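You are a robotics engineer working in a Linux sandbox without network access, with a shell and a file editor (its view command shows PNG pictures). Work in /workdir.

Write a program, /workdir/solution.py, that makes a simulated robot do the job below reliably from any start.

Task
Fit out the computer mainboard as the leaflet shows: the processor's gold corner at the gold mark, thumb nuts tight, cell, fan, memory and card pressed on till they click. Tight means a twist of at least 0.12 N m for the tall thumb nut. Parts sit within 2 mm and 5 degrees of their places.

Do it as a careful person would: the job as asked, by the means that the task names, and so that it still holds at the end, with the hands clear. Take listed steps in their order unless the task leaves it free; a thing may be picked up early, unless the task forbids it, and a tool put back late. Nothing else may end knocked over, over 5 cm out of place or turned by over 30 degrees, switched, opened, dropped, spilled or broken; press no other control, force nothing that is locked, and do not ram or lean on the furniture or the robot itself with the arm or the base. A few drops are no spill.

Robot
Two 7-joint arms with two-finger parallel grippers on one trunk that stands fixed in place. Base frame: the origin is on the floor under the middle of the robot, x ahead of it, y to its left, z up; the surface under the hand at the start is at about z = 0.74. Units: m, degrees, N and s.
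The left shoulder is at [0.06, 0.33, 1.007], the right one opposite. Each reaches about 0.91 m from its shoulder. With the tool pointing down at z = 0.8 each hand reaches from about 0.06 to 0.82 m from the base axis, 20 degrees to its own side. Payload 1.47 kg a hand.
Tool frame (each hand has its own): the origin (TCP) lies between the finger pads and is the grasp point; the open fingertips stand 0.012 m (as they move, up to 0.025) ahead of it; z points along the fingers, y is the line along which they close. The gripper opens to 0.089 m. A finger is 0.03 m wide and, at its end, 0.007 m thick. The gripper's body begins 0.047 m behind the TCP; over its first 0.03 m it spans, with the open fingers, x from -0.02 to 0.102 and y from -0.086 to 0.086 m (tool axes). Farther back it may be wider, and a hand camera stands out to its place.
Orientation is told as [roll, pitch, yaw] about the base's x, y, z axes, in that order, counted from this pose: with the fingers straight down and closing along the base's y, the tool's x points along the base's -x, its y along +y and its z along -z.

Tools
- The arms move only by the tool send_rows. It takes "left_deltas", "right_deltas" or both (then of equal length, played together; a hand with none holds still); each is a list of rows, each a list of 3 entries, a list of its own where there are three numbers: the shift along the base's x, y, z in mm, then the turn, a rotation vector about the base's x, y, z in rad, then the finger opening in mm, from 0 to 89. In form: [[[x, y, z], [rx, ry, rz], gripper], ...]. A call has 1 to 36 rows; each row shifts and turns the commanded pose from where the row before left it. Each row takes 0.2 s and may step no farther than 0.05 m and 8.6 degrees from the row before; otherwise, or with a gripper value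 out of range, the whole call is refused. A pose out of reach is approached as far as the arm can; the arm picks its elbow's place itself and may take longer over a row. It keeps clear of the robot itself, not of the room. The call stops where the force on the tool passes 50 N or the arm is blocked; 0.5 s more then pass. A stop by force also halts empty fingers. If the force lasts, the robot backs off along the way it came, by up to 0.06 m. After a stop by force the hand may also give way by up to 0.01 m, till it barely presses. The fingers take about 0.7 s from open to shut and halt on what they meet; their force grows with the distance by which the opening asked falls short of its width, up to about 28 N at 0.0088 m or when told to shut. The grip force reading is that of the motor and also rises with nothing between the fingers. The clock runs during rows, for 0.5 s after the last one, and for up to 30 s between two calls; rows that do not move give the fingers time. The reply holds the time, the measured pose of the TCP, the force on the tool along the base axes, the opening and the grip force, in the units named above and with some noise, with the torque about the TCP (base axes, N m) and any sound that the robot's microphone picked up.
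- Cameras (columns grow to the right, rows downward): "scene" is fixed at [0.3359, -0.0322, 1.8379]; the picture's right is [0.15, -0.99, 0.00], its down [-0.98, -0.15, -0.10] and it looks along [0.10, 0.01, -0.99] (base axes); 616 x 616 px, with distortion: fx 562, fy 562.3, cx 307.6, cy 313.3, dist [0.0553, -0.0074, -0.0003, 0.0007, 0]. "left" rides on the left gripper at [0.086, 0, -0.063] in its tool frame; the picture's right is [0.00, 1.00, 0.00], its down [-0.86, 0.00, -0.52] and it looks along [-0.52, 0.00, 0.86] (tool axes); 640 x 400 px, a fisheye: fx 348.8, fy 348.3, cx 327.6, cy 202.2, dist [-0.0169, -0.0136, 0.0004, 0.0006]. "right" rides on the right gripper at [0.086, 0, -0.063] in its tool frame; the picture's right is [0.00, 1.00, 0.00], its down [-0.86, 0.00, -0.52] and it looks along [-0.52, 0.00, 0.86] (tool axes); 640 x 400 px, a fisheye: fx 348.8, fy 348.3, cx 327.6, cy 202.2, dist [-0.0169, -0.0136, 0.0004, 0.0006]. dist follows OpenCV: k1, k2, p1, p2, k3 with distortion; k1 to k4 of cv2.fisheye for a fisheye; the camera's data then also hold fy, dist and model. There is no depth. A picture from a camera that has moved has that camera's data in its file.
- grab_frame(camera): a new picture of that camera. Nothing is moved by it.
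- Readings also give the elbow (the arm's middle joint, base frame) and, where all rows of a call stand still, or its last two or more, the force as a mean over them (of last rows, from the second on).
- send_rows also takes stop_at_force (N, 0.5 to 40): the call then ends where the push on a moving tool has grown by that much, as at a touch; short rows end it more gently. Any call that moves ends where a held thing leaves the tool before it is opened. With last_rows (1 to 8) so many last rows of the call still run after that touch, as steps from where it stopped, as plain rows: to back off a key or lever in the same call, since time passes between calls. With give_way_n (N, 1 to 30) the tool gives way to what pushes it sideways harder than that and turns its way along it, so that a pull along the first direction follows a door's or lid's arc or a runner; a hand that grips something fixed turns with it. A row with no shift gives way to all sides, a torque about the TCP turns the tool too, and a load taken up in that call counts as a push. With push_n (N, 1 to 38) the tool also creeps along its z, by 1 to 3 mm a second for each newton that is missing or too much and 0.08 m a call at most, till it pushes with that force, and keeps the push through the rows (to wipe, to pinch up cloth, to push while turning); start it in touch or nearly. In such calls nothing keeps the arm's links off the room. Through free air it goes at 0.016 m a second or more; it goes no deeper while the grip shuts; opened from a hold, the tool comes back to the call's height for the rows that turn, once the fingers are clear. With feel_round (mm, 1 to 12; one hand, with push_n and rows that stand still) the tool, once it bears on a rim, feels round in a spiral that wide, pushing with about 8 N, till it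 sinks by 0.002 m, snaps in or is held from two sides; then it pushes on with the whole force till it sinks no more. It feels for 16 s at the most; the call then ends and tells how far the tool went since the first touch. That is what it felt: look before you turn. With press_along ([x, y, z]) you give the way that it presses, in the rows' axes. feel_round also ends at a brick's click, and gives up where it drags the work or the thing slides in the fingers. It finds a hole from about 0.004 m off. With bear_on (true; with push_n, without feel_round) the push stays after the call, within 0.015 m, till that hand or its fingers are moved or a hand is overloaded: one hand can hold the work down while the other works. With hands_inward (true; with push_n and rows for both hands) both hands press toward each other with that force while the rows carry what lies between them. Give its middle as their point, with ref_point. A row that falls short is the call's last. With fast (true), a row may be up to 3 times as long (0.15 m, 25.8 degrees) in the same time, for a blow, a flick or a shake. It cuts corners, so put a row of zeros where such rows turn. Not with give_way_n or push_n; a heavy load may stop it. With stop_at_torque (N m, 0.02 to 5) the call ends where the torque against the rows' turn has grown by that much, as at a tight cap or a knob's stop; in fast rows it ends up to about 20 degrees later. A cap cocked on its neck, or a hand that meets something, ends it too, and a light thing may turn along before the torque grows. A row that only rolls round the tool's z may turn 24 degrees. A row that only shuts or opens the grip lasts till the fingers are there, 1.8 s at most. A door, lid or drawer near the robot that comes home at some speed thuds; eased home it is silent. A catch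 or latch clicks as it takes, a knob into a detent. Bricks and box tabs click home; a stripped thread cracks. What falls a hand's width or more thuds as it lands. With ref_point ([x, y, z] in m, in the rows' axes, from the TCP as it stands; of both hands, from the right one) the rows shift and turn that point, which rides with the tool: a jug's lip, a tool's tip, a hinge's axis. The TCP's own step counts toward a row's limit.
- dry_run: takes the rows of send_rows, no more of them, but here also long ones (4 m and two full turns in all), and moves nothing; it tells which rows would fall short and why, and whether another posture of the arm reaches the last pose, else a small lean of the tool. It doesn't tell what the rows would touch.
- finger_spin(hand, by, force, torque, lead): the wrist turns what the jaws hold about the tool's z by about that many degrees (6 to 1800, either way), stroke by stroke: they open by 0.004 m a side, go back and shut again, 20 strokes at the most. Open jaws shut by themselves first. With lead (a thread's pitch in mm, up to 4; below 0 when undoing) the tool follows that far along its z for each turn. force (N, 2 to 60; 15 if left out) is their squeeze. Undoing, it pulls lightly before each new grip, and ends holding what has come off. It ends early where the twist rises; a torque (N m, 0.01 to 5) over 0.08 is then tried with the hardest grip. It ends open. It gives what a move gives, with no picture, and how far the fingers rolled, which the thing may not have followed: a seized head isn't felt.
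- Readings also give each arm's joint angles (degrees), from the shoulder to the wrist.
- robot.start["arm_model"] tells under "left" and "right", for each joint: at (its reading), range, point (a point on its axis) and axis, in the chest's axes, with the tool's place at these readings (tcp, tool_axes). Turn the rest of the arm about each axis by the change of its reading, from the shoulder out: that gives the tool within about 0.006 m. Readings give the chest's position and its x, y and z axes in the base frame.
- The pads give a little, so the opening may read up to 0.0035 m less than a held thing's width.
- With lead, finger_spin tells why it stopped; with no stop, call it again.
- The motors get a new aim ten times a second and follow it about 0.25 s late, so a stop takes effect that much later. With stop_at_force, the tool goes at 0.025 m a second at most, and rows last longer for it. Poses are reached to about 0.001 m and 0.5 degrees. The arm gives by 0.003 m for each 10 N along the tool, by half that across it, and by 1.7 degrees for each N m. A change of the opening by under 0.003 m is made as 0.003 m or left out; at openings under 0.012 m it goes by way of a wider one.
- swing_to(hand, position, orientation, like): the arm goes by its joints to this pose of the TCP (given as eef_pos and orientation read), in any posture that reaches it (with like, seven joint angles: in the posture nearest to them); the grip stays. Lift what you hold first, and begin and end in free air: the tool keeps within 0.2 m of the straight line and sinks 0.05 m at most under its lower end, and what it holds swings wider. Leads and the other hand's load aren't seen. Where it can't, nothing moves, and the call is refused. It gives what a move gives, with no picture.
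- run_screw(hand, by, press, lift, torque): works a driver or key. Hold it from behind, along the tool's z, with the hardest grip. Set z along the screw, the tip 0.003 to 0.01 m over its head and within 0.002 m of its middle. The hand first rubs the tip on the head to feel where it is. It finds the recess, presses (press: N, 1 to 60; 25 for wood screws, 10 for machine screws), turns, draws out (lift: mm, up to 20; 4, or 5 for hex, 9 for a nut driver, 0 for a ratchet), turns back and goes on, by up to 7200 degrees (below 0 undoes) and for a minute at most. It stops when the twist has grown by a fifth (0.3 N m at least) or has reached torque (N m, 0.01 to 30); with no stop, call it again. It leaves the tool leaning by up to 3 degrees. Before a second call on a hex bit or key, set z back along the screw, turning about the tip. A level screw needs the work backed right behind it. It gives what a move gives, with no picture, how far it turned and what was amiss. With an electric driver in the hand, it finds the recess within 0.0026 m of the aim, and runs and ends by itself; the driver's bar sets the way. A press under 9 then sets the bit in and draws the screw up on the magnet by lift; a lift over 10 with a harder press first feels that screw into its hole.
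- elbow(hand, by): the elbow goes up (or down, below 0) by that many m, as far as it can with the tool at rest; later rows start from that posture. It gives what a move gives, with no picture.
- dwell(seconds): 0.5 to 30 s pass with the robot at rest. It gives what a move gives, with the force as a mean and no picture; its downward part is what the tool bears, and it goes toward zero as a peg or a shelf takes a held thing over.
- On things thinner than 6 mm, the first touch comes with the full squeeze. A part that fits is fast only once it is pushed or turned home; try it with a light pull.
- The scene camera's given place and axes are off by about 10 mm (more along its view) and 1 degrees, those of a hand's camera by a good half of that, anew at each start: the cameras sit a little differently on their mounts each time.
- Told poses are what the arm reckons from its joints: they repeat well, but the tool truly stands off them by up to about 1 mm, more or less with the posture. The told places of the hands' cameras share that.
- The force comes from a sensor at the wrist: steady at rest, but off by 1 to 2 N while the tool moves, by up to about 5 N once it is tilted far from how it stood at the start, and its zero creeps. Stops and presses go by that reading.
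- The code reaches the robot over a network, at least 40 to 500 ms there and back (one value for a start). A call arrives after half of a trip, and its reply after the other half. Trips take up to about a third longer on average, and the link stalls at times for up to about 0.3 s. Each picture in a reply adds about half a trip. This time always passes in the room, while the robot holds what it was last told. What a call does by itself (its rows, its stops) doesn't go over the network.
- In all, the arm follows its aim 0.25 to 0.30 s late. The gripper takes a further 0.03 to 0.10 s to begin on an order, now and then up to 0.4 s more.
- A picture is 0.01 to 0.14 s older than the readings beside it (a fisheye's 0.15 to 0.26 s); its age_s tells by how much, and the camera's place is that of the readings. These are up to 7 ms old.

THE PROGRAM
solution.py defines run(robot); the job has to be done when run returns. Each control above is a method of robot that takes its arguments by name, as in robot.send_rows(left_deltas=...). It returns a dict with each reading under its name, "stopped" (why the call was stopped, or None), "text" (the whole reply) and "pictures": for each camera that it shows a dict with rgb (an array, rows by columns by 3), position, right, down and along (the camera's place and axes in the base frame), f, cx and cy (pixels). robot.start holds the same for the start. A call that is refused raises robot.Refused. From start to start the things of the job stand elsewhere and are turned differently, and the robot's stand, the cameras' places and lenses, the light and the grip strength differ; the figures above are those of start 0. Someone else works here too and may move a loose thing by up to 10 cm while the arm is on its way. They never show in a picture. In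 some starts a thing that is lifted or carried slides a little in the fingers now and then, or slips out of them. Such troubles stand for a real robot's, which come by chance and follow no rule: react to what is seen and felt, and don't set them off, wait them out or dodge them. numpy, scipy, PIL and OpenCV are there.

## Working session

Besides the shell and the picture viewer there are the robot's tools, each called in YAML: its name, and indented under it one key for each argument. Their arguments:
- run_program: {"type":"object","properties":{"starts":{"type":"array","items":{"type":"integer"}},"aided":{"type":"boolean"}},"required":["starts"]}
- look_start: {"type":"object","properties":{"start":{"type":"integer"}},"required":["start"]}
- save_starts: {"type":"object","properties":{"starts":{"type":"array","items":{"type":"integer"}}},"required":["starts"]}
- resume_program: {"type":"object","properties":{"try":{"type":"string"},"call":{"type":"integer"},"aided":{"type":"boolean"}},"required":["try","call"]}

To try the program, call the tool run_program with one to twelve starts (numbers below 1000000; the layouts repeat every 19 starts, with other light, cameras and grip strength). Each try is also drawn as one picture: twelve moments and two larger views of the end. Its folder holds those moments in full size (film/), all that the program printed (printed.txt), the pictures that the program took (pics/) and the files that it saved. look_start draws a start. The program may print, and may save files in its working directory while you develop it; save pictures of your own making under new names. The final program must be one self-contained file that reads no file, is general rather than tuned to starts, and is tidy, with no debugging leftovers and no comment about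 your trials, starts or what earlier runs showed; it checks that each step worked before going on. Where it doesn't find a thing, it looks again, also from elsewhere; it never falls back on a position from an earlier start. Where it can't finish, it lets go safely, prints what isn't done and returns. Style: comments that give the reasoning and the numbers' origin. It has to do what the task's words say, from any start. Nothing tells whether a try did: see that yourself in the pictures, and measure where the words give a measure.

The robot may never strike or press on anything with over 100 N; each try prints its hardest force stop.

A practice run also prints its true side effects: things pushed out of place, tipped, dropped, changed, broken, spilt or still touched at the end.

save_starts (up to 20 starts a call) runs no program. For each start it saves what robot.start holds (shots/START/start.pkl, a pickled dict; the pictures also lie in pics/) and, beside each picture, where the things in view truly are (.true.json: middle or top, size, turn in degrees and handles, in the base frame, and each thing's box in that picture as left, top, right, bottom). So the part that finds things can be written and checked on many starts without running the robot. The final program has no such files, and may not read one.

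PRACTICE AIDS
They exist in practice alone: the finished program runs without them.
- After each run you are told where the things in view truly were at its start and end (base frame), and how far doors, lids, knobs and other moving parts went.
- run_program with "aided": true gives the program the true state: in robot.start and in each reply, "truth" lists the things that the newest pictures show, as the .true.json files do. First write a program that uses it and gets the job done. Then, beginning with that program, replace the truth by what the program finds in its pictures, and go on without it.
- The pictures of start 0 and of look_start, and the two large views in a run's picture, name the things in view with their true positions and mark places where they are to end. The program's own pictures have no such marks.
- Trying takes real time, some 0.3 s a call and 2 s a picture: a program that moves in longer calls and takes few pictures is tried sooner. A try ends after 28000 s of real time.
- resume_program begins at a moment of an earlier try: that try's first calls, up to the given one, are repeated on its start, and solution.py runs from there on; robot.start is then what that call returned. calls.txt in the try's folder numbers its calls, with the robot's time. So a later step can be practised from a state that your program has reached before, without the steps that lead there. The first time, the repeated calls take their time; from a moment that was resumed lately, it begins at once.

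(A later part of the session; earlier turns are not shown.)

run_program:
  starts: [228,229,230,231,232,235,236,239,240,241]
  aided: true

```text
start 228: the program ran to its end; ended at 2084 s after 1076 calls; force stops 0; side effects: none; picture: runs/031_start228/film.png
truly, at the start (base frame, m): computer mainboard middle [0.629, 0.021, 0.761], turned -88.0 degrees; processor middle [0.56, 0.205, 0.753], turned -90.0 degrees; finned heat sink middle [0.524, -0.182, 0.759], turned 176.0 degrees; nylon spacer middle [0.718, 0.228, 0.75], turned -31.0 degrees; nylon spacer middle [0.618, 0.328, 0.75], turned 126.0 degrees; nylon spacer middle [0.388, 0.355, 0.746], turned 30.0 degrees; nylon spacer middle [0.423, 0.043, 0.746], turned 33.0 degrees; coin cell middle [0.56, 0.29, 0.753], turned -90.0 degrees; tall thumb nut middle [0.711, 0.417, 0.747], turned -5.0 degrees; tall thumb nut middle [0.666, 0.306, 0.752], turned -138.0 degrees; tall thumb nut middle [0.664, 0.257, 0.752], turned -75.0 degrees; tall thumb nut middle [0.77, 0.211, 0.747], turned -8.0 degrees; square fan middle [0.394, -0.282, 0.747], turned 132.0 degrees; memory stick middle [0.679, -0.189, 0.761], turned -83.0 degrees; memory stick middle [0.684, -0.231, 0.761], turned -83.0 degrees; network card middle [0.636, -0.314, 0.752], turned -105.0 degrees
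truly, at the end (base frame, m): computer mainboard middle [0.628, 0.02, 0.761], turned -88.0 degrees; finned heat sink middle [0.66, 0.039, 0.783], turned -88.0 degrees; nylon spacer middle [0.621, 0.075, 0.762], turned 26.0 degrees; nylon spacer middle [0.623, 0.0, 0.762], turned 70.0 degrees; nylon spacer middle [0.696, 0.078, 0.762], turned 7.0 degrees; coin cell middle [0.584, 0.077, 0.759], turned -156.0 degrees; tall thumb nut middle [0.621, 0.075, 0.793], turned -94.0 degrees; tall thumb nut middle [0.698, 0.003, 0.793], turned 49.0 degrees; tall thumb nut middle [0.623, 0.001, 0.793], turned 98.0 degrees; tall thumb nut middle [0.696, 0.078, 0.793], turned 55.0 degrees; square fan middle [0.66, 0.039, 0.805], turned -88.0 degrees; memory stick middle [0.652, -0.032, 0.774], turned -88.0 degrees; memory stick middle [0.653, -0.052, 0.775], turned -88.0 degrees; network card middle [0.556, 0.047, 0.789], turned -88.0 degrees; peg rest middle [0.628, 0.26, 0.748], turned -90.0 degrees; card rest middle [0.688, -0.263, 0.746], turned -83.0 degrees

start 229: the program ran to its end; ended at 2156 s after 1123 calls; force stops 0; side effects: none; picture: runs/031_start229/film.png
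truly, at the start (base frame, m): computer mainboard middle [0.618, -0.035, 0.761], turned -90.0 degrees; processor middle [0.56, 0.155, 0.753], turned -90.0 degrees; finned heat sink middle [0.431, -0.222, 0.759], turned 128.0 degrees; nylon spacer middle [0.453, 0.045, 0.746], turned -147.0 degrees; nylon spacer middle [0.478, 0.338, 0.746], turned -2.0 degrees; nylon spacer middle [0.773, 0.194, 0.746], turned -116.0 degrees; nylon spacer middle [0.468, 0.218, 0.746], turned -69.0 degrees; coin cell middle [0.56, 0.24, 0.753], turned -90.0 degrees; tall thumb nut middle [0.67, 0.281, 0.752], turned 67.0 degrees; tall thumb nut middle [0.706, 0.185, 0.752], turned -69.0 degrees; tall thumb nut middle [0.739, 0.154, 0.75], turned 8.0 degrees; tall thumb nut middle [0.755, 0.077, 0.748], turned -136.0 degrees; square fan middle [0.499, -0.342, 0.747], turned -21.0 degrees; memory stick middle [0.69, -0.194, 0.761], turned -89.0 degrees; memory stick middle [0.69, -0.236, 0.761], turned -89.0 degrees; network card middle [0.645, -0.441, 0.748], turned 170.0 degrees
truly, at the end (base frame, m): computer mainboard middle [0.618, -0.035, 0.761], turned -90.0 degrees; finned heat sink middle [0.651, -0.017, 0.783], turned -90.0 degrees; nylon spacer middle [0.613, -0.055, 0.762], turned -20.0 degrees; nylon spacer middle [0.688, 0.02, 0.762], turned -114.0 degrees; nylon spacer middle [0.613, 0.02, 0.762], turned -156.0 degrees; coin cell middle [0.576, 0.023, 0.759], turned -84.0 degrees; tall thumb nut middle [0.612, 0.02, 0.793], turned -130.0 degrees; tall thumb nut middle [0.613, -0.055, 0.793], turned -159.0 degrees; tall thumb nut middle [0.688, -0.055, 0.793], turned 137.0 degrees; tall thumb nut middle [0.687, 0.02, 0.793], turned -80.0 degrees; square fan middle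 [0.651, -0.017, 0.805], turned 90.0 degrees; memory stick middle [0.64, -0.089, 0.774], turned -90.0 degrees; memory stick middle [0.64, -0.108, 0.774], turned -90.0 degrees; network card middle [0.546, -0.006, 0.789], turned -90.0 degrees; peg rest middle [0.628, 0.21, 0.748], turned -90.0 degrees; card rest middle [0.691, -0.268, 0.746], turned -89.0 degrees

start 230: the program ran to its end; ended at 2129 s after 1161 calls; force stops 0; side effects: none; picture: runs/031_start230/film.png
truly, at the start (base frame, m): computer mainboard middle [0.683, 0.025, 0.761], turned -96.0 degrees; processor middle [0.61, 0.205, 0.753], turned -90.0 degrees; finned heat sink middle [0.492, -0.107, 0.759], turned -65.0 degrees; nylon spacer middle [0.537, 0.298, 0.746], turned 118.0 degrees; nylon spacer middle [0.707, 0.18, 0.75], turned -42.0 degrees; nylon spacer middle [0.512, 0.179, 0.746], turned 74.0 degrees; nylon spacer middle [0.496, 0.04, 0.746], turned -16.0 degrees; coin cell middle [0.61, 0.29, 0.753], turned -90.0 degrees; tall thumb nut middle [0.719, 0.353, 0.752], turned -178.0 degrees; tall thumb nut middle [0.723, 0.276, 0.752], turned 45.0 degrees; tall thumb nut middle [0.86, 0.257, 0.747], turned -80.0 degrees; tall thumb nut middle [0.751, 0.174, 0.752], turned -19.0 degrees; square fan middle [0.595, -0.421, 0.747], turned 11.0 degrees; memory stick middle [0.739, -0.134, 0.761], turned -92.0 degrees; memory stick middle [0.738, -0.176, 0.761], turned -92.0 degrees; network card middle [0.725, -0.344, 0.75], turned 20.0 degrees
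truly, at the end (base frame, m): computer mainboard middle [0.682, 0.025, 0.761], turned -96.0 degrees; finned heat sink middle [0.715, 0.04, 0.783], turned -96.0 degrees; nylon spacer middle [0.674, 0.006, 0.762], turned 81.0 degrees; nylon spacer middle [0.756, 0.074, 0.762], turned -115.0 degrees; nylon spacer middle [0.682, 0.081, 0.762], turned -29.0 degrees; coin cell middle [0.646, 0.087, 0.759], turned -9.0 degrees; tall thumb nut middle [0.682, 0.081, 0.793], turned 165.0 degrees; tall thumb nut middle [0.757, 0.074, 0.793], turned -78.0 degrees; tall thumb nut middle [0.749, -0.001, 0.793], turned 80.0 degrees; tall thumb nut middle [0.675, 0.006, 0.793], turned 145.0 degrees; square fan middle [0.715, 0.04, 0.805], turned 84.0 degrees; memory stick middle [0.699, -0.031, 0.774], turned -96.0 degrees; memory stick middle [0.697, -0.05, 0.774], turned -96.0 degrees; network card middle [0.614, 0.062, 0.789], turned -96.0 degrees; peg rest middle [0.678, 0.26, 0.748], turned -90.0 degrees

start 231: the program ran to its end; ended at 2193 s after 1112 calls; force stops 0; side effects: none; picture: runs/031_start231/film.png
truly, at the start (base frame, m): computer mainboard middle [0.637, 0.009, 0.761], turned -92.0 degrees; processor middle [0.56, 0.205, 0.753], turned -90.0 degrees; finned heat sink middle [0.452, -0.088, 0.759], turned -1.0 degrees; nylon spacer middle [0.437, 0.091, 0.746], turned -61.0 degrees; nylon spacer middle [0.552, 0.389, 0.746], turned -154.0 degrees; nylon spacer middle [0.629, 0.452, 0.746], turned -28.0 degrees; nylon spacer middle [0.449, 0.347, 0.746], turned -154.0 degrees; coin cell middle [0.56, 0.29, 0.753], turned -90.0 degrees; tall thumb nut middle [0.735, 0.396, 0.747], turned -118.0 degrees; tall thumb nut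 middle [0.794, 0.264, 0.747], turned -84.0 degrees; tall thumb nut middle [0.76, 0.195, 0.747], turned 57.0 degrees; tall thumb nut middle [0.706, 0.156, 0.75], turned -155.0 degrees; square fan middle [0.403, -0.222, 0.747], turned 63.0 degrees; memory stick middle [0.642, -0.188, 0.761], turned -80.0 degrees; memory stick middle [0.649, -0.229, 0.761], turned -80.0 degrees; network card middle [0.632, -0.369, 0.751], turned -35.0 degrees
truly, at the end (base frame, m): computer mainboard middle [0.636, 0.009, 0.761], turned -92.0 degrees; finned heat sink middle [0.669, 0.025, 0.783], turned -93.0 degrees; nylon spacer middle [0.633, 0.065, 0.762], turned -72.0 degrees; nylon spacer middle [0.708, 0.062, 0.762], turned -165.0 degrees; nylon spacer middle [0.63, -0.01, 0.762], turned -161.0 degrees; coin cell middle [0.596, 0.069, 0.759], turned -149.0 degrees; tall thumb nut middle [0.704, -0.013, 0.793], turned -73.0 degrees; tall thumb nut middle [0.629, -0.01, 0.793], turned 159.0 degrees; tall thumb nut middle [0.632, 0.065, 0.793], turned -87.0 degrees; tall thumb nut middle [0.707, 0.061, 0.793], turned 65.0 degrees; square fan middle [0.669, 0.025, 0.805], turned 177.0 degrees; memory stick middle [0.655, -0.046, 0.774], turned -92.0 degrees; memory stick middle [0.655, -0.065, 0.774], turned -92.0 degrees; network card middle [0.565, 0.041, 0.789], turned -92.0 degrees; peg rest middle [0.628, 0.26, 0.748], turned -90.0 degrees; card rest middle [0.654, -0.26, 0.746], turned -81.0 degrees

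start 232: the program ran to its end; ended at 2122 s after 980 calls; force stops 0; side effects: none; picture: runs/031_start232/film.png
truly, at the start (base frame, m): computer mainboard middle [0.618, 0.015, 0.761], turned -90.0 degrees; processor middle [0.525, 0.223, 0.753], turned -66.0 degrees; finned heat sink middle [0.503, -0.2, 0.759], turned -153.0 degrees; nylon spacer middle [0.756, -0.002, 0.746], turned -3.0 degrees; nylon spacer middle [0.633, 0.376, 0.75], turned -153.0 degrees; nylon spacer middle [0.649, 0.311, 0.75], turned 45.0 degrees; nylon spacer middle [0.474, 0.103, 0.746], turned -14.0 degrees; coin cell middle [0.489, 0.3, 0.753], turned -66.0 degrees; tall thumb nut middle [0.759, 0.37, 0.747], turned 37.0 degrees; tall thumb nut middle [0.797, 0.248, 0.748], turned 53.0 degrees; tall thumb nut middle [0.682, 0.322, 0.749], turned 145.0 degrees; tall thumb nut middle [0.673, 0.265, 0.752], turned -118.0 degrees; square fan middle [0.402, -0.313, 0.747], turned -34.0 degrees; memory stick middle [0.679, -0.155, 0.761], turned -96.0 degrees; memory stick middle [0.674, -0.197, 0.761], turned -96.0 degrees; network card middle [0.69, -0.301, 0.752], turned -110.0 degrees
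truly, at the end (base frame, m): computer mainboard middle [0.618, 0.015, 0.761], turned -90.0 degrees; finned heat sink middle [0.649, 0.033, 0.783], turned -90.0 degrees; nylon spacer middle [0.612, 0.07, 0.762], turned -83.0 degrees; nylon spacer middle [0.687, 0.07, 0.762], turned 126.0 degrees; nylon spacer middle [0.612, -0.005, 0.762], turned 26.0 degrees; coin cell middle [0.576, 0.073, 0.759], turned -92.0 degrees; tall thumb nut middle [0.612, -0.004, 0.793], turned 111.0 degrees; tall thumb nut middle [0.612, 0.071, 0.793], turned -125.0 degrees; tall thumb nut middle [0.687, -0.004, 0.793], turned -125.0 degrees; tall thumb nut middle [0.687, 0.071, 0.793], turned -159.0 degrees; square fan middle [0.649, 0.033, 0.805], turned -90.0 degrees; memory stick middle [0.64, -0.039, 0.775], turned -90.0 degrees; memory stick middle [0.64, -0.058, 0.774], turned -90.0 degrees; network card middle [0.546, 0.045, 0.789], turned -90.0 degrees; peg rest middle [0.564, 0.301, 0.748], turned -66.0 degrees; card rest middle [0.671, -0.229, 0.746], turned -96.0 degrees

start 235: the program ran to its end; ended at 1906 s after 1111 calls; force stops 0; side effects: none; picture: runs/031_start235/film.png
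truly, at the start (base frame, m): computer mainboard middle [0.638, 0.003, 0.761], turned -84.0 degrees; processor middle [0.61, 0.205, 0.753], turned -90.0 degrees; finned heat sink middle [0.531, -0.218, 0.759], turned -87.0 degrees; nylon spacer middle [0.483, 0.157, 0.746], turned 26.0 degrees; nylon spacer middle [0.692, 0.333, 0.75], turned -157.0 degrees; nylon spacer middle [0.505, 0.261, 0.746], turned -119.0 degrees; nylon spacer middle [0.464, -0.042, 0.746], turned 53.0 degrees; coin cell middle [0.61, 0.29, 0.753], turned -90.0 degrees; tall thumb nut middle [0.594, 0.393, 0.747], turned 115.0 degrees; tall thumb nut middle [0.782, 0.267, 0.749], turned 127.0 degrees; tall thumb nut middle [0.731, 0.203, 0.752], turned -92.0 degrees; tall thumb nut middle [0.779, 0.163, 0.749], turned 164.0 degrees; square fan middle [0.408, -0.23, 0.747], turned 51.0 degrees; memory stick middle [0.733, -0.155, 0.761], turned -90.0 degrees; memory stick middle [0.733, -0.197, 0.761], turned -90.0 degrees; network card middle [0.758, -0.288, 0.752], turned -97.0 degrees
truly, at the end (base frame, m): computer mainboard middle [0.638, 0.003, 0.761], turned -84.0 degrees; finned heat sink middle [0.668, 0.024, 0.783], turned -84.0 degrees; nylon spacer middle [0.634, -0.017, 0.762], turned -18.0 degrees; nylon spacer middle [0.702, 0.065, 0.762], turned 118.0 degrees; nylon spacer middle [0.626, 0.057, 0.762], turned -129.0 degrees; coin cell middle [0.59, 0.056, 0.759], turned 107.0 degrees; tall thumb nut middle [0.627, 0.057, 0.793], turned -138.0 degrees; tall thumb nut middle [0.709, -0.01, 0.793], turned -155.0 degrees; tall thumb nut middle [0.701, 0.065, 0.793], turned 177.0 degrees; tall thumb nut middle [0.634, -0.017, 0.793], turned 52.0 degrees; square fan middle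 [0.668, 0.024, 0.805], turned 6.0 degrees; memory stick middle [0.665, -0.047, 0.774], turned -84.0 degrees; memory stick middle [0.667, -0.068, 0.774], turned -84.0 degrees; network card middle [0.564, 0.025, 0.789], turned -84.0 degrees; peg rest middle [0.678, 0.261, 0.748], turned -90.0 degrees

start 236: the program ran to its end; ended at 1973 s after 1095 calls; force stops 1, the hardest at 50 N; side effects: none; picture: runs/031_start236/film.png
truly, at the start (base frame, m): computer mainboard middle [0.645, 0.071, 0.761], turned -86.0 degrees; processor middle [0.552, 0.291, 0.753], turned -102.0 degrees; finned heat sink middle [0.338, -0.118, 0.759], turned 112.0 degrees; nylon spacer middle [0.44, 0.133, 0.746], turned 163.0 degrees; nylon spacer middle [0.688, 0.301, 0.75], turned -132.0 degrees; nylon spacer middle [0.808, 0.375, 0.746], turned -93.0 degrees; nylon spacer middle [0.505, 0.123, 0.746], turned -69.0 degrees; coin cell middle [0.569, 0.374, 0.753], turned -102.0 degrees; tall thumb nut middle [0.683, 0.44, 0.75], turned 72.0 degrees; tall thumb nut middle [0.672, 0.335, 0.752], turned -107.0 degrees; tall thumb nut middle [0.633, 0.307, 0.755], turned -11.0 degrees; tall thumb nut middle [0.701, 0.256, 0.752], turned -107.0 degrees; square fan middle [0.5, -0.204, 0.747], turned -52.0 degrees; memory stick middle [0.65, -0.134, 0.761], turned -84.0 degrees; memory stick middle [0.654, -0.175, 0.761], turned -84.0 degrees; network card middle [0.635, -0.299, 0.748], turned -167.0 degrees
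truly, at the end (base frame, m): computer mainboard middle [0.645, 0.071, 0.761], turned -86.0 degrees; finned heat sink middle [0.676, 0.09, 0.783], turned 94.0 degrees; nylon spacer middle [0.641, 0.05, 0.762], turned 115.0 degrees; nylon spacer middle [0.636, 0.126, 0.762], turned 174.0 degrees; nylon spacer middle [0.716, 0.056, 0.762], turned -58.0 degrees; coin cell middle [0.6, 0.126, 0.759], turned 40.0 degrees; tall thumb nut middle [0.716, 0.056, 0.793], turned 72.0 degrees; tall thumb nut middle [0.641, 0.051, 0.793], turned 115.0 degrees; tall thumb nut middle [0.636, 0.126, 0.793], turned 121.0 degrees; tall thumb nut middle [0.711, 0.13, 0.793], turned 55.0 degrees; square fan middle [0.676, 0.09, 0.805], turned 3.0 degrees; memory stick middle [0.67, 0.018, 0.774], turned -86.0 degrees; memory stick middle [0.672, -0.001, 0.774], turned -87.0 degrees; network card middle [0.572, 0.096, 0.789], turned -86.0 degrees; peg rest middle [0.63, 0.332, 0.748], turned -101.0 degrees; card rest middle [0.658, -0.207, 0.746], turned -84.0 degrees

start 239: the program ran to its end; ended at 1738 s after 989 calls; force stops 0; side effects: none; picture: runs/031_start239/film.png
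truly, at the start (base frame, m): computer mainboard middle [0.618, 0.015, 0.761], turned -90.0 degrees; processor middle [0.56, 0.205, 0.753], turned -90.0 degrees; finned heat sink middle [0.429, -0.093, 0.759], turned -154.0 degrees; nylon spacer middle [0.446, 0.132, 0.746], turned -149.0 degrees; nylon spacer middle [0.472, 0.071, 0.746], turned -99.0 degrees; nylon spacer middle [0.705, 0.345, 0.75], turned 127.0 degrees; nylon spacer middle [0.763, 0.071, 0.746], turned -134.0 degrees; coin cell middle [0.56, 0.29, 0.753], turned -90.0 degrees; tall thumb nut middle [0.771, 0.333, 0.748], turned -174.0 degrees; tall thumb nut middle [0.696, 0.284, 0.766], turned 90.0 degrees; tall thumb nut middle [0.808, 0.274, 0.748], turned -113.0 degrees; tall thumb nut middle [0.762, 0.12, 0.747], turned -113.0 degrees; square fan middle [0.447, -0.282, 0.747], turned -68.0 degrees; memory stick middle [0.613, -0.154, 0.761], turned -70.0 degrees; memory stick middle [0.627, -0.194, 0.761], turned -70.0 degrees; network card middle [0.69, -0.293, 0.752], turned -47.0 degrees
truly, at the end (base frame, m): computer mainboard middle [0.618, 0.015, 0.761], turned -90.0 degrees; finned heat sink middle [0.649, 0.034, 0.783], turned 90.0 degrees; nylon spacer middle [0.612, -0.004, 0.762], turned 179.0 degrees; nylon spacer middle [0.688, 0.071, 0.762], turned 128.0 degrees; nylon spacer middle [0.612, 0.071, 0.762], turned -23.0 degrees; coin cell middle [0.575, 0.073, 0.759], turned 74.0 degrees; tall thumb nut middle [0.612, 0.071, 0.793], turned 134.0 degrees; tall thumb nut middle [0.687, 0.071, 0.793], turned 113.0 degrees; tall thumb nut middle [0.687, -0.004, 0.793], turned 47.0 degrees; tall thumb nut middle [0.612, -0.004, 0.793], turned 172.0 degrees; square fan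 middle [0.649, 0.034, 0.805], turned 90.0 degrees; memory stick middle [0.64, -0.058, 0.774], turned -90.0 degrees; memory stick middle [0.64, -0.039, 0.774], turned -90.0 degrees; network card middle [0.546, 0.045, 0.789], turned -90.0 degrees; peg rest middle [0.627, 0.26, 0.748], turned -90.0 degrees; card rest middle [0.638, -0.224, 0.746], turned -70.0 degrees

start 240: the program ran to its end; ended at 1951 s after 1085 calls; force stops 0; side effects: none; picture: runs/031_start240/film.png
truly, at the start (base frame, m): computer mainboard middle [0.582, 0.005, 0.761], turned -93.0 degrees; processor middle [0.542, 0.24, 0.753], turned -95.0 degrees; finned heat sink middle [0.469, -0.189, 0.759], turned -27.0 degrees; nylon spacer middle [0.579, 0.359, 0.75], turned 61.0 degrees; nylon spacer middle [0.47, 0.185, 0.746], turned -65.0 degrees; nylon spacer middle [0.517, 0.324, 0.75], turned -24.0 degrees; nylon spacer middle [0.437, 0.129, 0.746], turned 172.0 degrees; coin cell middle [0.549, 0.325, 0.753], turned -95.0 degrees; tall thumb nut middle [0.687, 0.415, 0.747], turned -131.0 degrees; tall thumb nut middle [0.771, 0.294, 0.747], turned 75.0 degrees; tall thumb nut middle [0.684, 0.207, 0.752], turned 60.0 degrees; tall thumb nut middle [0.73, 0.087, 0.747], turned 126.0 degrees; square fan middle [0.383, -0.385, 0.747], turned 49.0 degrees; memory stick middle [0.643, -0.159, 0.761], turned -87.0 degrees; memory stick middle [0.645, -0.201, 0.761], turned -87.0 degrees; network card middle [0.71, -0.343, 0.75], turned 157.0 degrees
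truly, at the end (base frame, m): computer mainboard middle [0.581, 0.005, 0.761], turned -93.0 degrees; processor middle [0.614, 0.022, 0.762], turned -93.0 degrees; finned heat sink middle [0.615, 0.022, 0.783], turned 87.0 degrees; nylon spacer middle [0.576, -0.014, 0.762], turned -75.0 degrees; nylon spacer middle [0.578, 0.061, 0.762], turned -108.0 degrees; nylon spacer middle [0.654, 0.057, 0.762], turned 108.0 degrees; coin cell middle [0.542, 0.065, 0.759], turned 170.0 degrees; tall thumb nut middle [0.579, 0.061, 0.793], turned 50.0 degrees; tall thumb nut middle [0.65, -0.018, 0.793], turned -176.0 degrees; tall thumb nut middle [0.654, 0.057, 0.793], turned -144.0 degrees; tall thumb nut middle [0.575, -0.014, 0.793], turned -117.0 degrees; square fan middle [0.615, 0.022, 0.805], turned 87.0 degrees; memory stick middle [0.6, -0.069, 0.774], turned -93.0 degrees; memory stick middle [0.601, -0.05, 0.774], turned -93.0 degrees; network card middle [0.512, 0.039, 0.789], turned -93.0 degrees; peg rest middle [0.614, 0.289, 0.748], turned -95.0 degrees

start 241: the program ran to its end; ended at 1839 s after 965 calls; force stops 0; side effects: none; picture: runs/031_start241/film.png
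truly, at the start (base frame, m): computer mainboard middle [0.615, 0.02, 0.761], turned -91.0 degrees; processor middle [0.481, 0.206, 0.753], turned -94.0 degrees; finned heat sink middle [0.337, -0.046, 0.759], turned -108.0 degrees; nylon spacer middle [0.719, 0.427, 0.746], turned 156.0 degrees; nylon spacer middle [0.656, 0.391, 0.746], turned -92.0 degrees; nylon spacer middle [0.758, 0.037, 0.746], turned -120.0 degrees; nylon spacer middle [0.691, 0.192, 0.746], turned -27.0 degrees; coin cell middle [0.488, 0.291, 0.753], turned -94.0 degrees; tall thumb nut middle [0.775, 0.326, 0.747], turned 93.0 degrees; tall thumb nut middle [0.564, 0.297, 0.752], turned -175.0 degrees; tall thumb nut middle [0.647, 0.214, 0.752], turned -98.0 degrees; tall thumb nut middle [0.592, 0.174, 0.752], turned 163.0 degrees; square fan middle [0.462, -0.303, 0.747], turned -73.0 degrees; memory stick middle [0.679, -0.176, 0.761], turned -99.0 degrees; memory stick middle [0.672, -0.217, 0.761], turned -99.0 degrees; network card middle [0.734, -0.334, 0.752], turned -88.0 degrees
truly, at the end (base frame, m): computer mainboard middle [0.615, 0.019, 0.761], turned -91.0 degrees; finned heat sink middle [0.647, 0.037, 0.783], turned -91.0 degrees; nylon spacer middle [0.61, 0.075, 0.762], turned 67.0 degrees; nylon spacer middle [0.686, 0.074, 0.762], turned -140.0 degrees; nylon spacer middle [0.609, 0.0, 0.762], turned 4.0 degrees; coin cell middle [0.574, 0.078, 0.759], turned 74.0 degrees; tall thumb nut middle [0.611, 0.075, 0.793], turned -160.0 degrees; tall thumb nut middle [0.684, -0.002, 0.793], turned -102.0 degrees; tall thumb nut middle [0.609, 0.0, 0.793], turned -103.0 degrees; tall thumb nut middle [0.686, 0.073, 0.793], turned -129.0 degrees; square fan middle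 [0.647, 0.037, 0.805], turned 88.0 degrees; memory stick middle [0.636, -0.035, 0.774], turned -91.0 degrees; memory stick middle [0.635, -0.054, 0.774], turned -91.0 degrees; network card middle [0.544, 0.051, 0.789], turned -91.0 degrees; peg rest middle [0.553, 0.256, 0.748], turned -94.0 degrees; card rest middle [0.667, -0.249, 0.746], turned -99.0 degrees
```

```bash
cd /workdir; python3 sm.py 31; grep -h -E "stopped|REFUSED" runs/031*/log.txt | grep -v -E "push on|touch|torque|twist|left the tool" | sed -E "s/.*\['//" | cut -c1-150 | sort | uniq -c | sort -rn | head; grep -n "50" runs/031_start236/log.txt | grep -i "stopped" | grep -v "torque" | cut -c1-330 | head; ls runs/031_start236
```

```text
== 031_start228 +processor notstayed +cell +spacer nohold +spacerx3 +sink +nutx4 +fan +stickx2 +card 
  END left: {} calls 1076 2589 s wall, 87 s cpu 252 MB
== 031_start229 +processor +cell nohold +spacerx2 SLIP#277 +spacerx2 +sink SLIP#390 SLIP#406 +nutx3 nohold +nut +fan +stickx2 +card 
  END left: {} calls 1123 2660 s wall, 124 s cpu 240 MB
== 031_start230 +processor +cell +spacerx4 +sink +nut oth +nutx2 stage +nut +fan +stickx2 +card 
  END left: {} calls 1161 2768 s wall, 112 s cpu 248 MB
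== 031_start231 +processor notstayed +cell +spacerx4 +sink +nutx2 gone +nut stage +nut +fan +stickx2 +card 
  END left: {} calls 1112 2673 s wall, 96 s cpu 299 MB
== 031_start232 +processor +cell +spacerx4 +sink +nutx2 oth +nut stage +nut +fan +stickx2 +card 
  END left: {} calls 980 2599 s wall, 108 s cpu 253 MB
== 031_start235 +processor notstayed +cell +spacerx4 +sink +nutx3 stage +nut +fan +stickx2 +card 
  END left: {} calls 1111 2414 s wall, 105 s cpu 253 MB
== 031_start236 +processor [#197 the left arm was stopped in row 3 (left hand): the force on the tool pas] +cell +spacerx4 +sink +nut oth +nut stage +nutx2 +fan +stickx2 +card 
  END left: {} calls 1095 2516 s wall, 146 s cpu 294 MB
== 031_start239 +processor +cell +spacer nohold +spacerx3 +sink +nutx4 +fan +stickx2 stage +card 
  END left: {} calls 989 2119 s wall, 86 s cpu 258 MB
== 031_start240 +processor +cell nohold +spacerx4 +sink +nut othx2 +nutx2 oth stage +nut +fan +stickx2 SLIP#1029 +card 
  END left: {} calls 1085 2447 s wall, 99 s cpu 247 MB
== 031_start241 +processor +cell +spacerx4 +sink +nutx3 stage +nut +fan +stickx2 +card 
  END left: {} calls 965 2345 s wall, 98 s cpu 252 MB
      3 stopped in row 14 (left hand): FORCE'] (6.0s)
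      2 stopped in row 9 (left hand): FORCE'] (1.9s)
      2 stopped in row 7 (right hand): FORCE'] (4.7s)
      2 stopped in row 14 (right hand): FORCE'] (5.4s)
      2 stopped in row 11 (left hand): FORCE'] (2.6s)
      1 stopped in row 9 (right hand): FORCE'] (5.8s)
      1 stopped in row 9 (right hand): FORCE'] (3.9s)
      1 stopped in row 9 (left hand): FORCE'] (2.9s)
      1 stopped in row 9 (left hand): FORCE'] (2.7s)
      1 stopped in row 9 (left hand): FORCE'] (2.5s)
255:#197 t=333 L send_ 3 rows [-1.   0.5 -3. ] 0deg g0.0  -> [605.4, 128.3, 786.9] [0.5, 7.8, -161.4] F [-0.9, 0.0, 2.7] T [-0.02, 0.21, 0.0] o0.0 22.0 q [21, 31, 0, 108, -8, 35, 46] ['stopped in row 3 (left hand): the force on the tool passed its limit at 50 N (the readings are from after the stop)'] (1.4s)
256:@ setback the left arm was stopped in row 3 (left hand): the force on the tool passed its limit at 50 N (the readings are from after the stop); the commanded pose is now the measured one
689:#510 t=876 R send_ 19 rows [ -0.3  -0.3 -11.2] 1deg g7.7 {'stop_at_force': 4} -> [634.9, 123.4, 836.9] [0.0, 7.4, -116.3] F [-0.9, -0.6, -1.0] T [0.11, -0.13, 0.0] o17.5 26.7 q [37, 60, 0, 50, 4, 64, -28] ['stopped in row 14 (right hand): FORCE'] (3.5s)
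calls.txt
film
film.png
log.txt
pics
printed.txt
snapshot.py
solution.py
start.pkl
views.pkl
```

```bash
cd /workdir && for s in 228 236; do echo == $s; ./lg 31_$s | awk '/PLAN cell/{p=1} p{print} /DONE cell/{exit}' | grep -v -E '^#[0-9]+ . swing' | sed -n '5,200p' | cut -c1-175 | awk '/@ insert/{q=1} q{print}' | head -62; done
```

```text
== 228
@ insert
#138 L 3 [1. -0.5 13.6] g10.0 -> [560.7,289.4,832.7] [0.1,0.3,-89.6] F [-0.4,-0.1,-0.1] T [0.02,-0.05,-0.01] o20.1 22.3 
#140 L 3 [-0. 0.1 -20.] g10.0 -> [584.7,77.5,812.9] [0.1,0.2,92.1] F [0.4,-0.3,0.2] T [0.04,0.06,-0.01] o20.1 22.6 
@ board [629.1 21.2 756.1] yaw -88.0 tilt 0.0 0.75 of 317 [0.1 -0. -0.3 -0. 0. -0.2]
@ load1 [-0.4 0. -0.1] [-0. -0.2 -0.] 13/16 foot [-58.2 -42.5 33.6] yaw 0.1 tilt 0.3 TRUE-mid [0.4 0.1 0.7] tilt 4 yaw 92.0
#142 L 3 [0.3 -0.2 -13.7] g10.0 -> [585.0,76.8,799.2] [0.0,0.5,92.1] F [-0.2,-0.2,0.1] T [0.02,-0.02,-0.01] o20.1 22.5 
#143 L 3 [0.2 0.6 -4.9] g10.0 -> [585.0,78.4,794.6] [0.0,0.5,92.1] F [-0.1,-0.1,0.4] T [0.01,-0.01,-0.01] o20.1 22.5 
@ board [629. 21.3 756.4] yaw -88.0 tilt 0.0 0.69 of 284 [-0.1 0.1 -0. 0. 0. 0.1]
@ load1 [-0.2 -0. -0.1] [-0. -0. -0.] 13/16 foot [-59.2 -41.9 15.1] yaw 0.1 tilt 0.0 TRUE-mid [1. -1. -0.1] tilt 4 yaw 92.0
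#145 L 3 [-0. -1.2 -4.1] g10.0 -> [585.1,76.7,790.1] [0.0,0.5,91.6] F [0.0,0.2,0.4] T [-0.03,0.0,0.0] o20.1 21.9 
#146 L 3 [-0.1 0.5 -2.6] g10.0 -> [584.7,77.4,787.9] [0.0,0.5,92.1] F [0.2,-0.2,0.5] T [0.03,0.03,-0.01] o20.1 22.2 
#147 L 13 [0.3 -0.2 -7.2] g10.0 {'F': 4} -> [584.9,77.2,784.1] [0.0,0.5,92.1] F [0.2,-0.1,0.7] T [0.01,0.01,-0.01] o20.1 22.4 ['stopped in row 10 (left hand): FORCE'] 
@ lowered True [-58. -42.1 4.6] yaw 0.1 tilt 0.0
@ release [-58. -42.1 4.6] yaw 0.1 tilt 0.0
#148 L 3 [0 0 0] g27.0 -> [584.9,77.2,784.1] [0.0,0.5,92.1] F [0.0,-0.1,0.5] T [0.01,0.01,-0.01] o27.0 0.0 
#149 L 6 [0. 0. 10.] g27.0 -> [585.1,77.4,794.1] [0.0,0.5,92.1] F [0.1,0.1,0.1] T [-0.03,0.02,-0.02] o27.0 0.0 
#150 L 3 [0. 0. 35.] g27.0 -> [584.9,76.9,828.8] [0.0,0.5,92.1] F [0.0,-0.1,-0.1] T [0.01,0.01,-0.01] o27.0 0.1 
@ press_cell
#152 L 3 [-0. 0.1 -20.] g0.0 -> [584.7,70.2,806.1] [0.1,8.1,92.1] F [0.0,0.1,0.1] T [-0.02,0.0,-0.01] o0.0 21.0 
#153 L 8 [0.5 0.1 -16.] g0.0 {'F': 5} -> [585.8,70.3,790.2] [-0.1,7.8,92.0] F [0.5,-0.2,0.2] T [0.03,0.08,-0.02] o0.0 20.6 
@ press from 
#154 L 3 [0. 0. -1.5] g0.0 -> [586.0,70.2,788.3] [-0.1,7.8,92.0] F [0.4,-0.1,0.6] T [0.01,0.07,-0.02] o0.0 20.5 
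#155 L 3 [-0. 0. -1.5] g0.0 -> [586.1,70.3,788.2] [-0.2,7.7,92.0] F [0.1,-0.4,2.5] T [0.1,0.04,-0.01] o0.0 20.3 
#156 L 3 [-0.3 0.1 -1.5] g0.0 -> [586.2,70.2,788.0] [-0.2,7.7,92.1] F [-1.6,0.3,6.1] T [0.15,0.1,0.0] o0.0 20.0 
#157 L 3 [-1. 0.4 -3.] g0.0 -> [586.1,70.3,788.0] [-0.2,8.0,92.1] F [-0.8,0.4,8.4] T [0.15,0.05,-0.01] o0.0 19.9 
#158 L 3 [-0.8 0.4 -3.] g0.0 -> [586.1,70.3,787.8] [-0.4,8.0,92.1] F [-2.0,0.4,12.8] T [0.19,0.08,0.01] o0.0 20.3 
#159 L 3 [-1. 0.4 -3.] g0.0 -> [586.0,70.1,787.3] [-0.5,7.9,92.1] F [-1.7,0.8,16.7] T [0.23,0.11,0.0] o0.0 19.7 
#160 L 3 [-1. 0.5 -3.] g0.0 -> [585.8,69.8,787.3] [-0.7,7.9,92.1] F [-2.2,1.2,20.6] T [0.22,0.05,0.02] o0.0 19.8 
#161 L 3 [-1.1 0.5 -3.] g0.0 -> [585.9,69.6,787.2] [-0.3,7.6,91.8] F [-3.0,0.9,24.5] T [0.33,0.1,0.04] o0.0 20.0 
#162 L 3 [-1.2 0.5 -3.] g0.0 -> [585.8,69.5,787.3] [-0.5,7.7,91.7] F [-4.2,1.1,29.0] T [0.36,0.15,0.05] o0.0 20.2 
#163 L 3 [-1.5 0.5 -3.] g0.0 -> [585.8,69.6,787.3] [-0.3,8.0,91.8] F [-2.5,0.1,31.9] T [0.4,0.1,0.02] o0.0 19.9 
#164 L 3 [-1.1 0.3 -3.] g0.0 -> [585.7,69.6,787.3] [-0.6,8.0,91.8] F [-2.9,0.3,35.9] T [0.47,0.07,0.04] o0.0 19.9 
#165 L 3 [-1.2 0.4 -3.] g0.0 -> [585.8,69.5,787.2] [-0.5,7.7,91.9] F [-2.8,0.5,39.5] T [0.54,0.07,0.03] o0.0 20.1 
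#166 L 10 [10.4 -4.8 28.5] 2deg g0.0 -> [585.8,69.4,787.9] [-0.4,7.7,91.8] F [0.1,-0.1,3.4] T [0.06,0.07,-0.02] o0.0 20.0 
@ pressed False 
#167 L 4 [-0.6 0.8 43.9] 1deg g0.0 -> [585.3,70.5,830.8] [0.1,8.0,91.9] F [0.0,-0.3,0.2] T [0.05,0.01,-0.02] o0.0 21.1 
@ press_cell
#169 L 3 [0.2 0. -20.] g0.0 -> [584.6,84.9,806.4] [0.0,8.1,-88.1] F [-0.1,-0.3,0.1] T [0.03,0.0,-0.02] o0.0 20.9 
#170 L 8 [0.1 0.3 -16.3] g0.0 {'F': 5} -> [584.5,85.7,790.0] [0.0,8.1,-88.1] F [-0.2,0.0,0.1] T [-0.01,-0.03,-0.01] o0.0 21.4 
@ press from 
#171 L 3 [0. 0. -1.5] g0.0 -> [584.3,85.6,788.0] [0.0,8.1,-88.1] F [-0.1,-0.2,0.2] T [0.02,-0.01,-0.02] o0.0 21.2 
#172 L 3 [0. -0. -1.5] g0.0 -> [584.3,85.8,787.5] [0.0,8.1,-88.1] F [-0.3,-0.3,0.2] T [0.03,-0.04,-0.02] o0.0 21.4 
#173 L 3 [-0. -0.1 -1.5] g0.0 -> [584.5,85.7,787.2] [0.0,8.0,-88.1] F [-1.4,0.6,3.6] T [0.02,0.01,-0.02] o0.0 21.6 
#174 L 3 [-0.8 0.4 -3.] g0.0 -> [584.5,85.7,787.1] [0.1,7.9,-88.1] F [-2.9,0.7,8.3] T [0.03,0.05,-0.02] o0.0 20.0 
#175 L 3 [-1.1 0.4 -3.] g0.0 -> [584.4,85.7,787.0] [0.4,7.8,-88.1] F [-3.4,1.7,12.6] T [-0.01,0.02,-0.03] o0.0 19.9 
#176 L 3 [-1.2 0.6 -3.] g0.0 -> [584.6,85.5,786.9] [0.0,7.9,-87.8] F [-4.7,1.7,17.5] T [0.0,0.05,-0.06] o0.0 20.0 
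#177 L 3 [-1.4 0.6 -3.] g0.0 -> [584.4,85.5,786.8] [0.4,7.9,-87.7] F [-3.4,1.7,19.5] T [0.0,0.03,-0.03] o0.0 20.2 
#178 L 3 [-1.2 0.6 -3.] g0.0 -> [584.2,85.5,786.8] [0.8,7.7,-87.7] F [-2.1,1.1,22.4] T [0.0,0.01,-0.02] o0.0 19.4 
#179 L 3 [-0.9 0.5 -3.] g0.0 -> [584.5,85.4,786.7] [0.2,7.8,-87.7] F [-2.8,0.9,26.8] T [-0.01,0.0,-0.02] o0.0 20.5 
#180 L 3 [-1.1 0.4 -3.] g0.0 -> [584.4,85.3,786.6] [0.4,7.9,-87.7] F [-3.1,1.2,31.0] T [0.03,0.02,-0.03] o0.0 20.2 
#181 L 3 [-1.1 0.5 -3.] g0.0 -> [584.3,85.3,786.6] [0.5,7.8,-87.7] F [-4.6,1.7,35.8] T [0.02,0.05,-0.03] o0.0 19.7 
#182 L 3 [-1.4 0.6 -3.] g0.0 -> [584.4,85.2,786.5] [0.3,7.8,-87.7] F [-4.1,2.3,39.7] T [-0.01,0.07,-0.02] o0.0 19.8 
#183 L 10 [9.9 -4.8 28.1] 2deg g0.0 -> [584.3,85.0,787.1] [0.2,7.9,-87.7] F [-0.4,-0.2,3.1] T [0.0,-0.02,-0.02] o0.0 20.7 
@ pressed False 
#184 L 4 [0.3 0. 44.6] g0.0 -> [584.1,85.2,831.0] [0.2,7.9,-87.7] F [-0.2,-0.2,-0.1] T [0.04,-0.02,-0.02] o0.0 21.2 
@ press_cell
#186 L 3 [0. 0. -20.] g0.0 -> [591.4,73.9,805.7] [-0.2,7.9,152.1] F [-0.2,-0.3,0.2] T [0.04,-0.03,-0.01] o0.0 21.1 
#187 L 8 [0.1 0.3 -15.6] g0.0 {'F': 5} -> [591.3,75.1,790.8] [0.5,8.1,152.2] F [0.1,-0.1,0.4] T [0.01,0.02,-0.01] o0.0 21.3 
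@ press from 
#188 L 3 [0. 0. -1.5] g0.0 -> [591.3,75.3,788.9] [0.5,8.2,152.2] F [0.4,0.1,0.3] T [-0.01,0.06,-0.02] o0.0 21.3 
#189 L 3 [0.1 0. -1.5] g0.0 -> [591.5,75.2,788.1] [0.5,8.1,152.2] F [0.0,0.0,1.7] T [0.04,0.07,-0.02] o0.0 20.1 
#190 L 3 [-0. 0. -1.5] g0.0 -> [591.5,75.1,787.9] [0.5,8.1,152.2] F [-0.8,0.1,4.0] T [0.07,0.09,-0.01] o0.0 19.8 
== 236
@ insert
#138 L 3 [1.1 -0.2 13.] g10.0 -> [570.5,373.7,833.2] [-0.1,-0.1,-105.3] F [0.8,0.3,-0.1] T [-0.04,0.12,0.0] o19.9 23.5 
#140 L 3 [-0.1 0. -20.] g10.0 -> [599.2,126.8,812.3] [0.0,0.0,93.7] F [0.8,0.0,-0.3] T [0.0,0.12,0.0] o19.9 23.8 
@ board [645.7 71.1 756.6] yaw -86.3 tilt 0.0 0.74 of 331 [0.1 0. 0.2 0. -0. 0.1]
@ load1 [-0.2 0. -0.] [-0. 0. 0.] 13/16 foot [-58.5 -42.7 32.3] yaw -0.0 tilt 0.1 TRUE-mid [-0.2 -0.7 0.5] tilt 5 yaw 98.0
#142 L 3 [0.1 -0.3 -12.7] g10.0 -> [599.6,126.5,799.8] [0.0,0.0,93.7] F [0.9,0.3,-0.1] T [-0.04,0.14,0.0] o19.9 24.0 
#143 L 3 [0.4 -0.2 -4.8] g10.0 -> [600.0,126.3,795.4] [0.0,0.0,93.7] F [1.0,0.1,-0.1] T [-0.01,0.16,0.0] o19.9 24.0 
@ board [645.6 71. 756.3] yaw -86.3 tilt 0.0 0.74 of 298 [-0.1 -0.1 -0.1 0. -0. -0.]
@ load1 [-0. -0. -0.] [-0. -0.1 -0.] 12/16 foot [-58.1 -41.9 15.7] yaw -0.0 tilt 0.1 TRUE-mid [-0. -0.2 0.4] tilt 5 yaw 98.0
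#145 L 3 [-0.1 -0.1 -4.7] g10.0 -> [600.0,126.4,790.7] [0.0,0.0,93.7] F [0.8,0.1,-0.2] T [-0.01,0.13,0.01] o19.9 24.1 
#146 L 3 [-0.1 -0.2 -3.] g10.0 -> [600.3,126.1,787.7] [0.0,0.0,93.7] F [0.9,-0.1,-0.2] T [0.02,0.13,0.01] o19.9 23.9 
#147 L 12 [-0.4 0.1 -6.8] g10.0 {'F': 4} -> [600.3,126.0,784.6] [0.0,0.0,93.7] F [0.8,0.1,0.1] T [-0.01,0.13,0.01] o19.9 23.7 ['stopped in row 7 (left hand): FORCE'] 
@ lowered True [-57.8 -41.6 4.9] yaw -0.0 tilt 0.1
@ release [-57.8 -41.6 4.9] yaw -0.0 tilt 0.1
#148 L 3 [0 0 0] g27.0 -> [599.8,125.9,784.4] [-0.2,-0.2,93.8] F [0.9,-0.1,-0.3] T [0.02,0.14,0.01] o26.4 0.1 
#149 L 6 [-0.5 -0.1 9.8] g27.0 -> [599.8,125.8,794.7] [-0.5,-0.5,93.8] F [1.1,0.0,-0.1] T [0.0,0.18,0.01] o26.4 0.1 
#150 L 3 [0. 0. 35.] g27.0 -> [599.8,126.1,829.7] [-0.5,-0.5,93.8] F [0.5,0.1,-0.4] T [-0.01,0.08,0.0] o26.4 0.1 
@ press_cell
#152 L 3 [-0.1 0. -20.] g0.0 -> [600.4,118.7,806.4] [0.1,7.9,93.8] F [0.9,0.1,-0.1] T [-0.01,0.15,-0.01] o0.0 22.7 
#153 L 8 [-0. -0. -15.5] g0.0 {'F': 5} -> [600.8,118.6,791.7] [0.1,7.9,93.8] F [1.0,-0.1,0.1] T [0.01,0.16,-0.02] o0.0 22.7 
@ press from 
#154 L 3 [0. 0. -1.5] g0.0 -> [600.9,118.6,789.5] [0.1,7.9,93.8] F [1.0,0.1,-0.2] T [-0.02,0.14,-0.01] o0.0 22.5 
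#155 L 3 [0. 0. -1.5] g0.0 -> [601.2,118.4,788.4] [0.0,7.9,93.8] F [1.1,0.1,1.6] T [0.01,0.16,-0.01] o0.0 22.7 
#156 L 3 [0. 0. -1.5] g0.0 -> [600.9,118.5,788.2] [0.0,7.9,93.8] F [0.9,0.0,3.7] T [0.08,0.16,-0.01] o0.0 22.7 
#157 L 3 [-0.6 0.2 -3.] g0.0 -> [600.8,118.5,788.0] [-0.2,7.9,93.8] F [1.2,0.2,6.2] T [0.11,0.18,-0.01] o0.0 22.9 
#158 L 3 [-0.5 0.3 -3.] g0.0 -> [600.8,118.6,787.7] [-0.2,7.8,93.8] F [-1.4,1.1,11.5] T [0.19,0.25,0.01] o0.0 21.4 
#159 L 3 [-1. 0.5 -3.] g0.0 -> [600.8,118.5,787.6] [-0.3,7.8,93.8] F [-2.6,1.2,15.8] T [0.22,0.3,0.02] o0.0 21.9 
#160 L 3 [-1.3 0.5 -3.] g0.0 -> [600.9,118.6,787.6] [-0.2,8.1,93.8] F [-0.8,0.5,18.5] T [0.23,0.25,-0.01] o0.0 22.3 
#161 L 3 [-0.9 0.3 -3.] g0.0 -> [600.8,118.6,787.5] [-0.4,8.1,93.8] F [-1.3,0.9,22.4] T [0.3,0.25,0.0] o0.0 21.8 
#162 L 3 [-1. 0.4 -3.] g0.0 -> [600.8,118.6,787.5] [-0.5,8.1,93.8] F [-2.4,0.9,26.9] T [0.32,0.3,0.01] o0.0 21.8 
#163 L 3 [-1.2 0.4 -3.] g0.0 -> [601.0,118.5,787.4] [-0.4,7.9,93.9] F [-2.2,1.3,30.6] T [0.36,0.34,0.0] o0.0 21.7 
#164 L 3 [-1.2 0.5 -3.] g0.0 -> [601.2,118.5,787.3] [-0.1,8.0,93.6] F [-2.8,1.0,35.0] T [0.41,0.34,0.0] o0.0 22.2 
#165 L 3 [-1.3 0.4 -3.] g0.0 -> [601.1,118.5,787.3] [-0.5,8.1,93.6] F [-1.8,0.6,38.1] T [0.41,0.32,0.0] o0.0 21.8 
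#166 L 10 [9.8 -3.7 27.5] 2deg g0.0 -> [601.2,118.4,788.1] [-0.7,8.1,93.7] F [1.8,1.5,2.5] T [-0.01,0.15,-0.02] o0.0 23.1 
@ pressed False 
#167 L 4 [-0.7 0.2 44.6] g0.0 -> [600.0,118.5,831.1] [-0.3,8.0,93.6] F [0.9,0.1,0.0] T [-0.01,0.13,-0.01] o0.0 22.6 
@ press_cell
#169 L 3 [0.1 0.1 -20.] g0.0 -> [599.5,133.9,807.0] [-0.1,8.1,-86.3] F [0.9,0.2,-0.4] T [-0.01,0.13,0.02] o0.0 22.8 
#170 L 8 [-0.1 -0.3 -16.1] g0.0 {'F': 5} -> [599.9,132.3,790.4] [-0.1,8.1,-86.3] F [0.9,0.1,-0.1] T [-0.02,0.13,0.02] o0.0 22.2 
@ press from 
#171 L 3 [0. 0. -1.5] g0.0 -> [599.6,132.5,789.4] [-0.1,8.1,-86.3] F [0.7,0.1,-0.1] T [-0.02,0.1,0.02] o0.0 22.6 
#172 L 3 [-0. 0. -1.5] g0.0 -> [599.2,133.0,788.6] [-0.1,8.0,-86.3] F [0.6,-0.2,1.6] T [-0.07,0.11,0.02] o0.0 23.0 
#173 L 3 [-0.1 -0.1 -1.5] g0.0 -> [599.6,133.0,788.2] [-0.1,8.0,-86.3] F [-1.5,1.0,5.8] T [-0.08,0.17,0.0] o0.0 22.8 
#174 L 3 [-1. 0.4 -3.] g0.0 -> [599.4,133.1,788.0] [0.0,7.8,-86.3] F [-2.0,0.9,8.7] T [-0.12,0.18,-0.01] o0.0 21.8 
#175 L 3 [-1.1 0.4 -3.] g0.0 -> [599.3,133.2,787.8] [0.2,7.7,-86.2] F [-1.9,1.5,12.9] T [-0.15,0.17,0.0] o0.0 22.0 
#176 L 3 [-1.1 0.5 -3.] g0.0 -> [599.3,133.3,787.7] [0.5,7.6,-86.2] F [-1.9,2.1,16.8] T [-0.19,0.18,0.0] o0.0 22.1 
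#177 L 3 [-1.1 0.6 -3.] g0.0 -> [599.3,133.2,787.7] [0.5,7.8,-86.2] F [-1.2,1.1,20.5] T [-0.25,0.17,0.0] o0.0 22.1 
#178 L 3 [-1. 0.4 -3.] g0.0 -> [599.3,133.2,787.6] [0.6,8.0,-86.2] F [-1.3,2.0,24.6] T [-0.29,0.17,0.0] o0.0 21.9 
#179 L 3 [-1. 0.6 -3.] g0.0 -> [599.7,133.4,787.4] [0.3,7.8,-86.3] F [-2.8,2.3,29.0] T [-0.36,0.19,-0.02] o0.0 22.0 
#180 L 3 [-1.3 0.6 -3.] g0.0 -> [599.9,133.4,787.4] [0.0,7.8,-86.3] F [-1.7,2.3,31.4] T [-0.33,0.21,-0.01] o0.0 22.0 
#181 L 3 [-1.1 0.6 -3.] g0.0 -> [599.9,133.5,787.3] [0.1,7.6,-86.3] F [-3.1,2.5,36.0] T [-0.39,0.23,-0.03] o0.0 22.2 
#182 L 9 [9.5 -3.8 25.1] 2deg g0.0 -> [600.0,133.5,787.9] [0.2,7.7,-86.2] F [0.0,0.6,3.1] T [-0.06,0.14,0.01] o0.0 22.4 
@ pressed False 
#183 L 4 [-0.5 0.1 44.6] g0.0 -> [599.6,133.6,831.2] [-0.1,8.1,-86.2] F [0.7,0.2,0.1] T [-0.02,0.11,0.02] o0.0 23.0 
@ press_cell
#185 L 3 [0.1 0. -20.] g0.0 -> [607.4,128.5,806.8] [0.0,8.2,-161.3] F [0.8,0.5,-0.1] T [-0.09,0.12,0.0] o0.0 22.6 
#186 L 8 [-0.4 0. -15.9] g0.0 {'F': 5} -> [606.1,128.5,790.3] [0.0,8.2,-161.3] F [0.6,0.3,-0.1] T [-0.05,0.1,0.01] o0.0 22.7 
@ press from 
#187 L 3 [0. 0. -1.5] g0.0 -> [606.3,128.5,789.7] [0.0,8.2,-161.3] F [0.7,0.1,-0.3] T [-0.02,0.1,0.01] o0.0 22.4 
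#188 L 3 [0. -0. -1.5] g0.0 -> [606.4,128.2,788.8] [0.0,8.2,-161.3] F [0.6,0.5,2.2] T [-0.04,0.17,0.01] o0.0 21.8 
#189 L 3 [-0.3 0.1 -1.5] g0.0 -> [606.4,128.2,788.7] [0.1,8.2,-161.3] F [0.5,0.1,5.0] T [-0.05,0.17,0.01] o0.0 21.9 
#190 L 3 [-0.6 0.2 -3.] g0.0 -> [606.4,128.2,788.5] [0.1,8.1,-161.3] F [-2.0,1.1,9.9] T [-0.04,0.3,0.0] o0.0 22.3 
```

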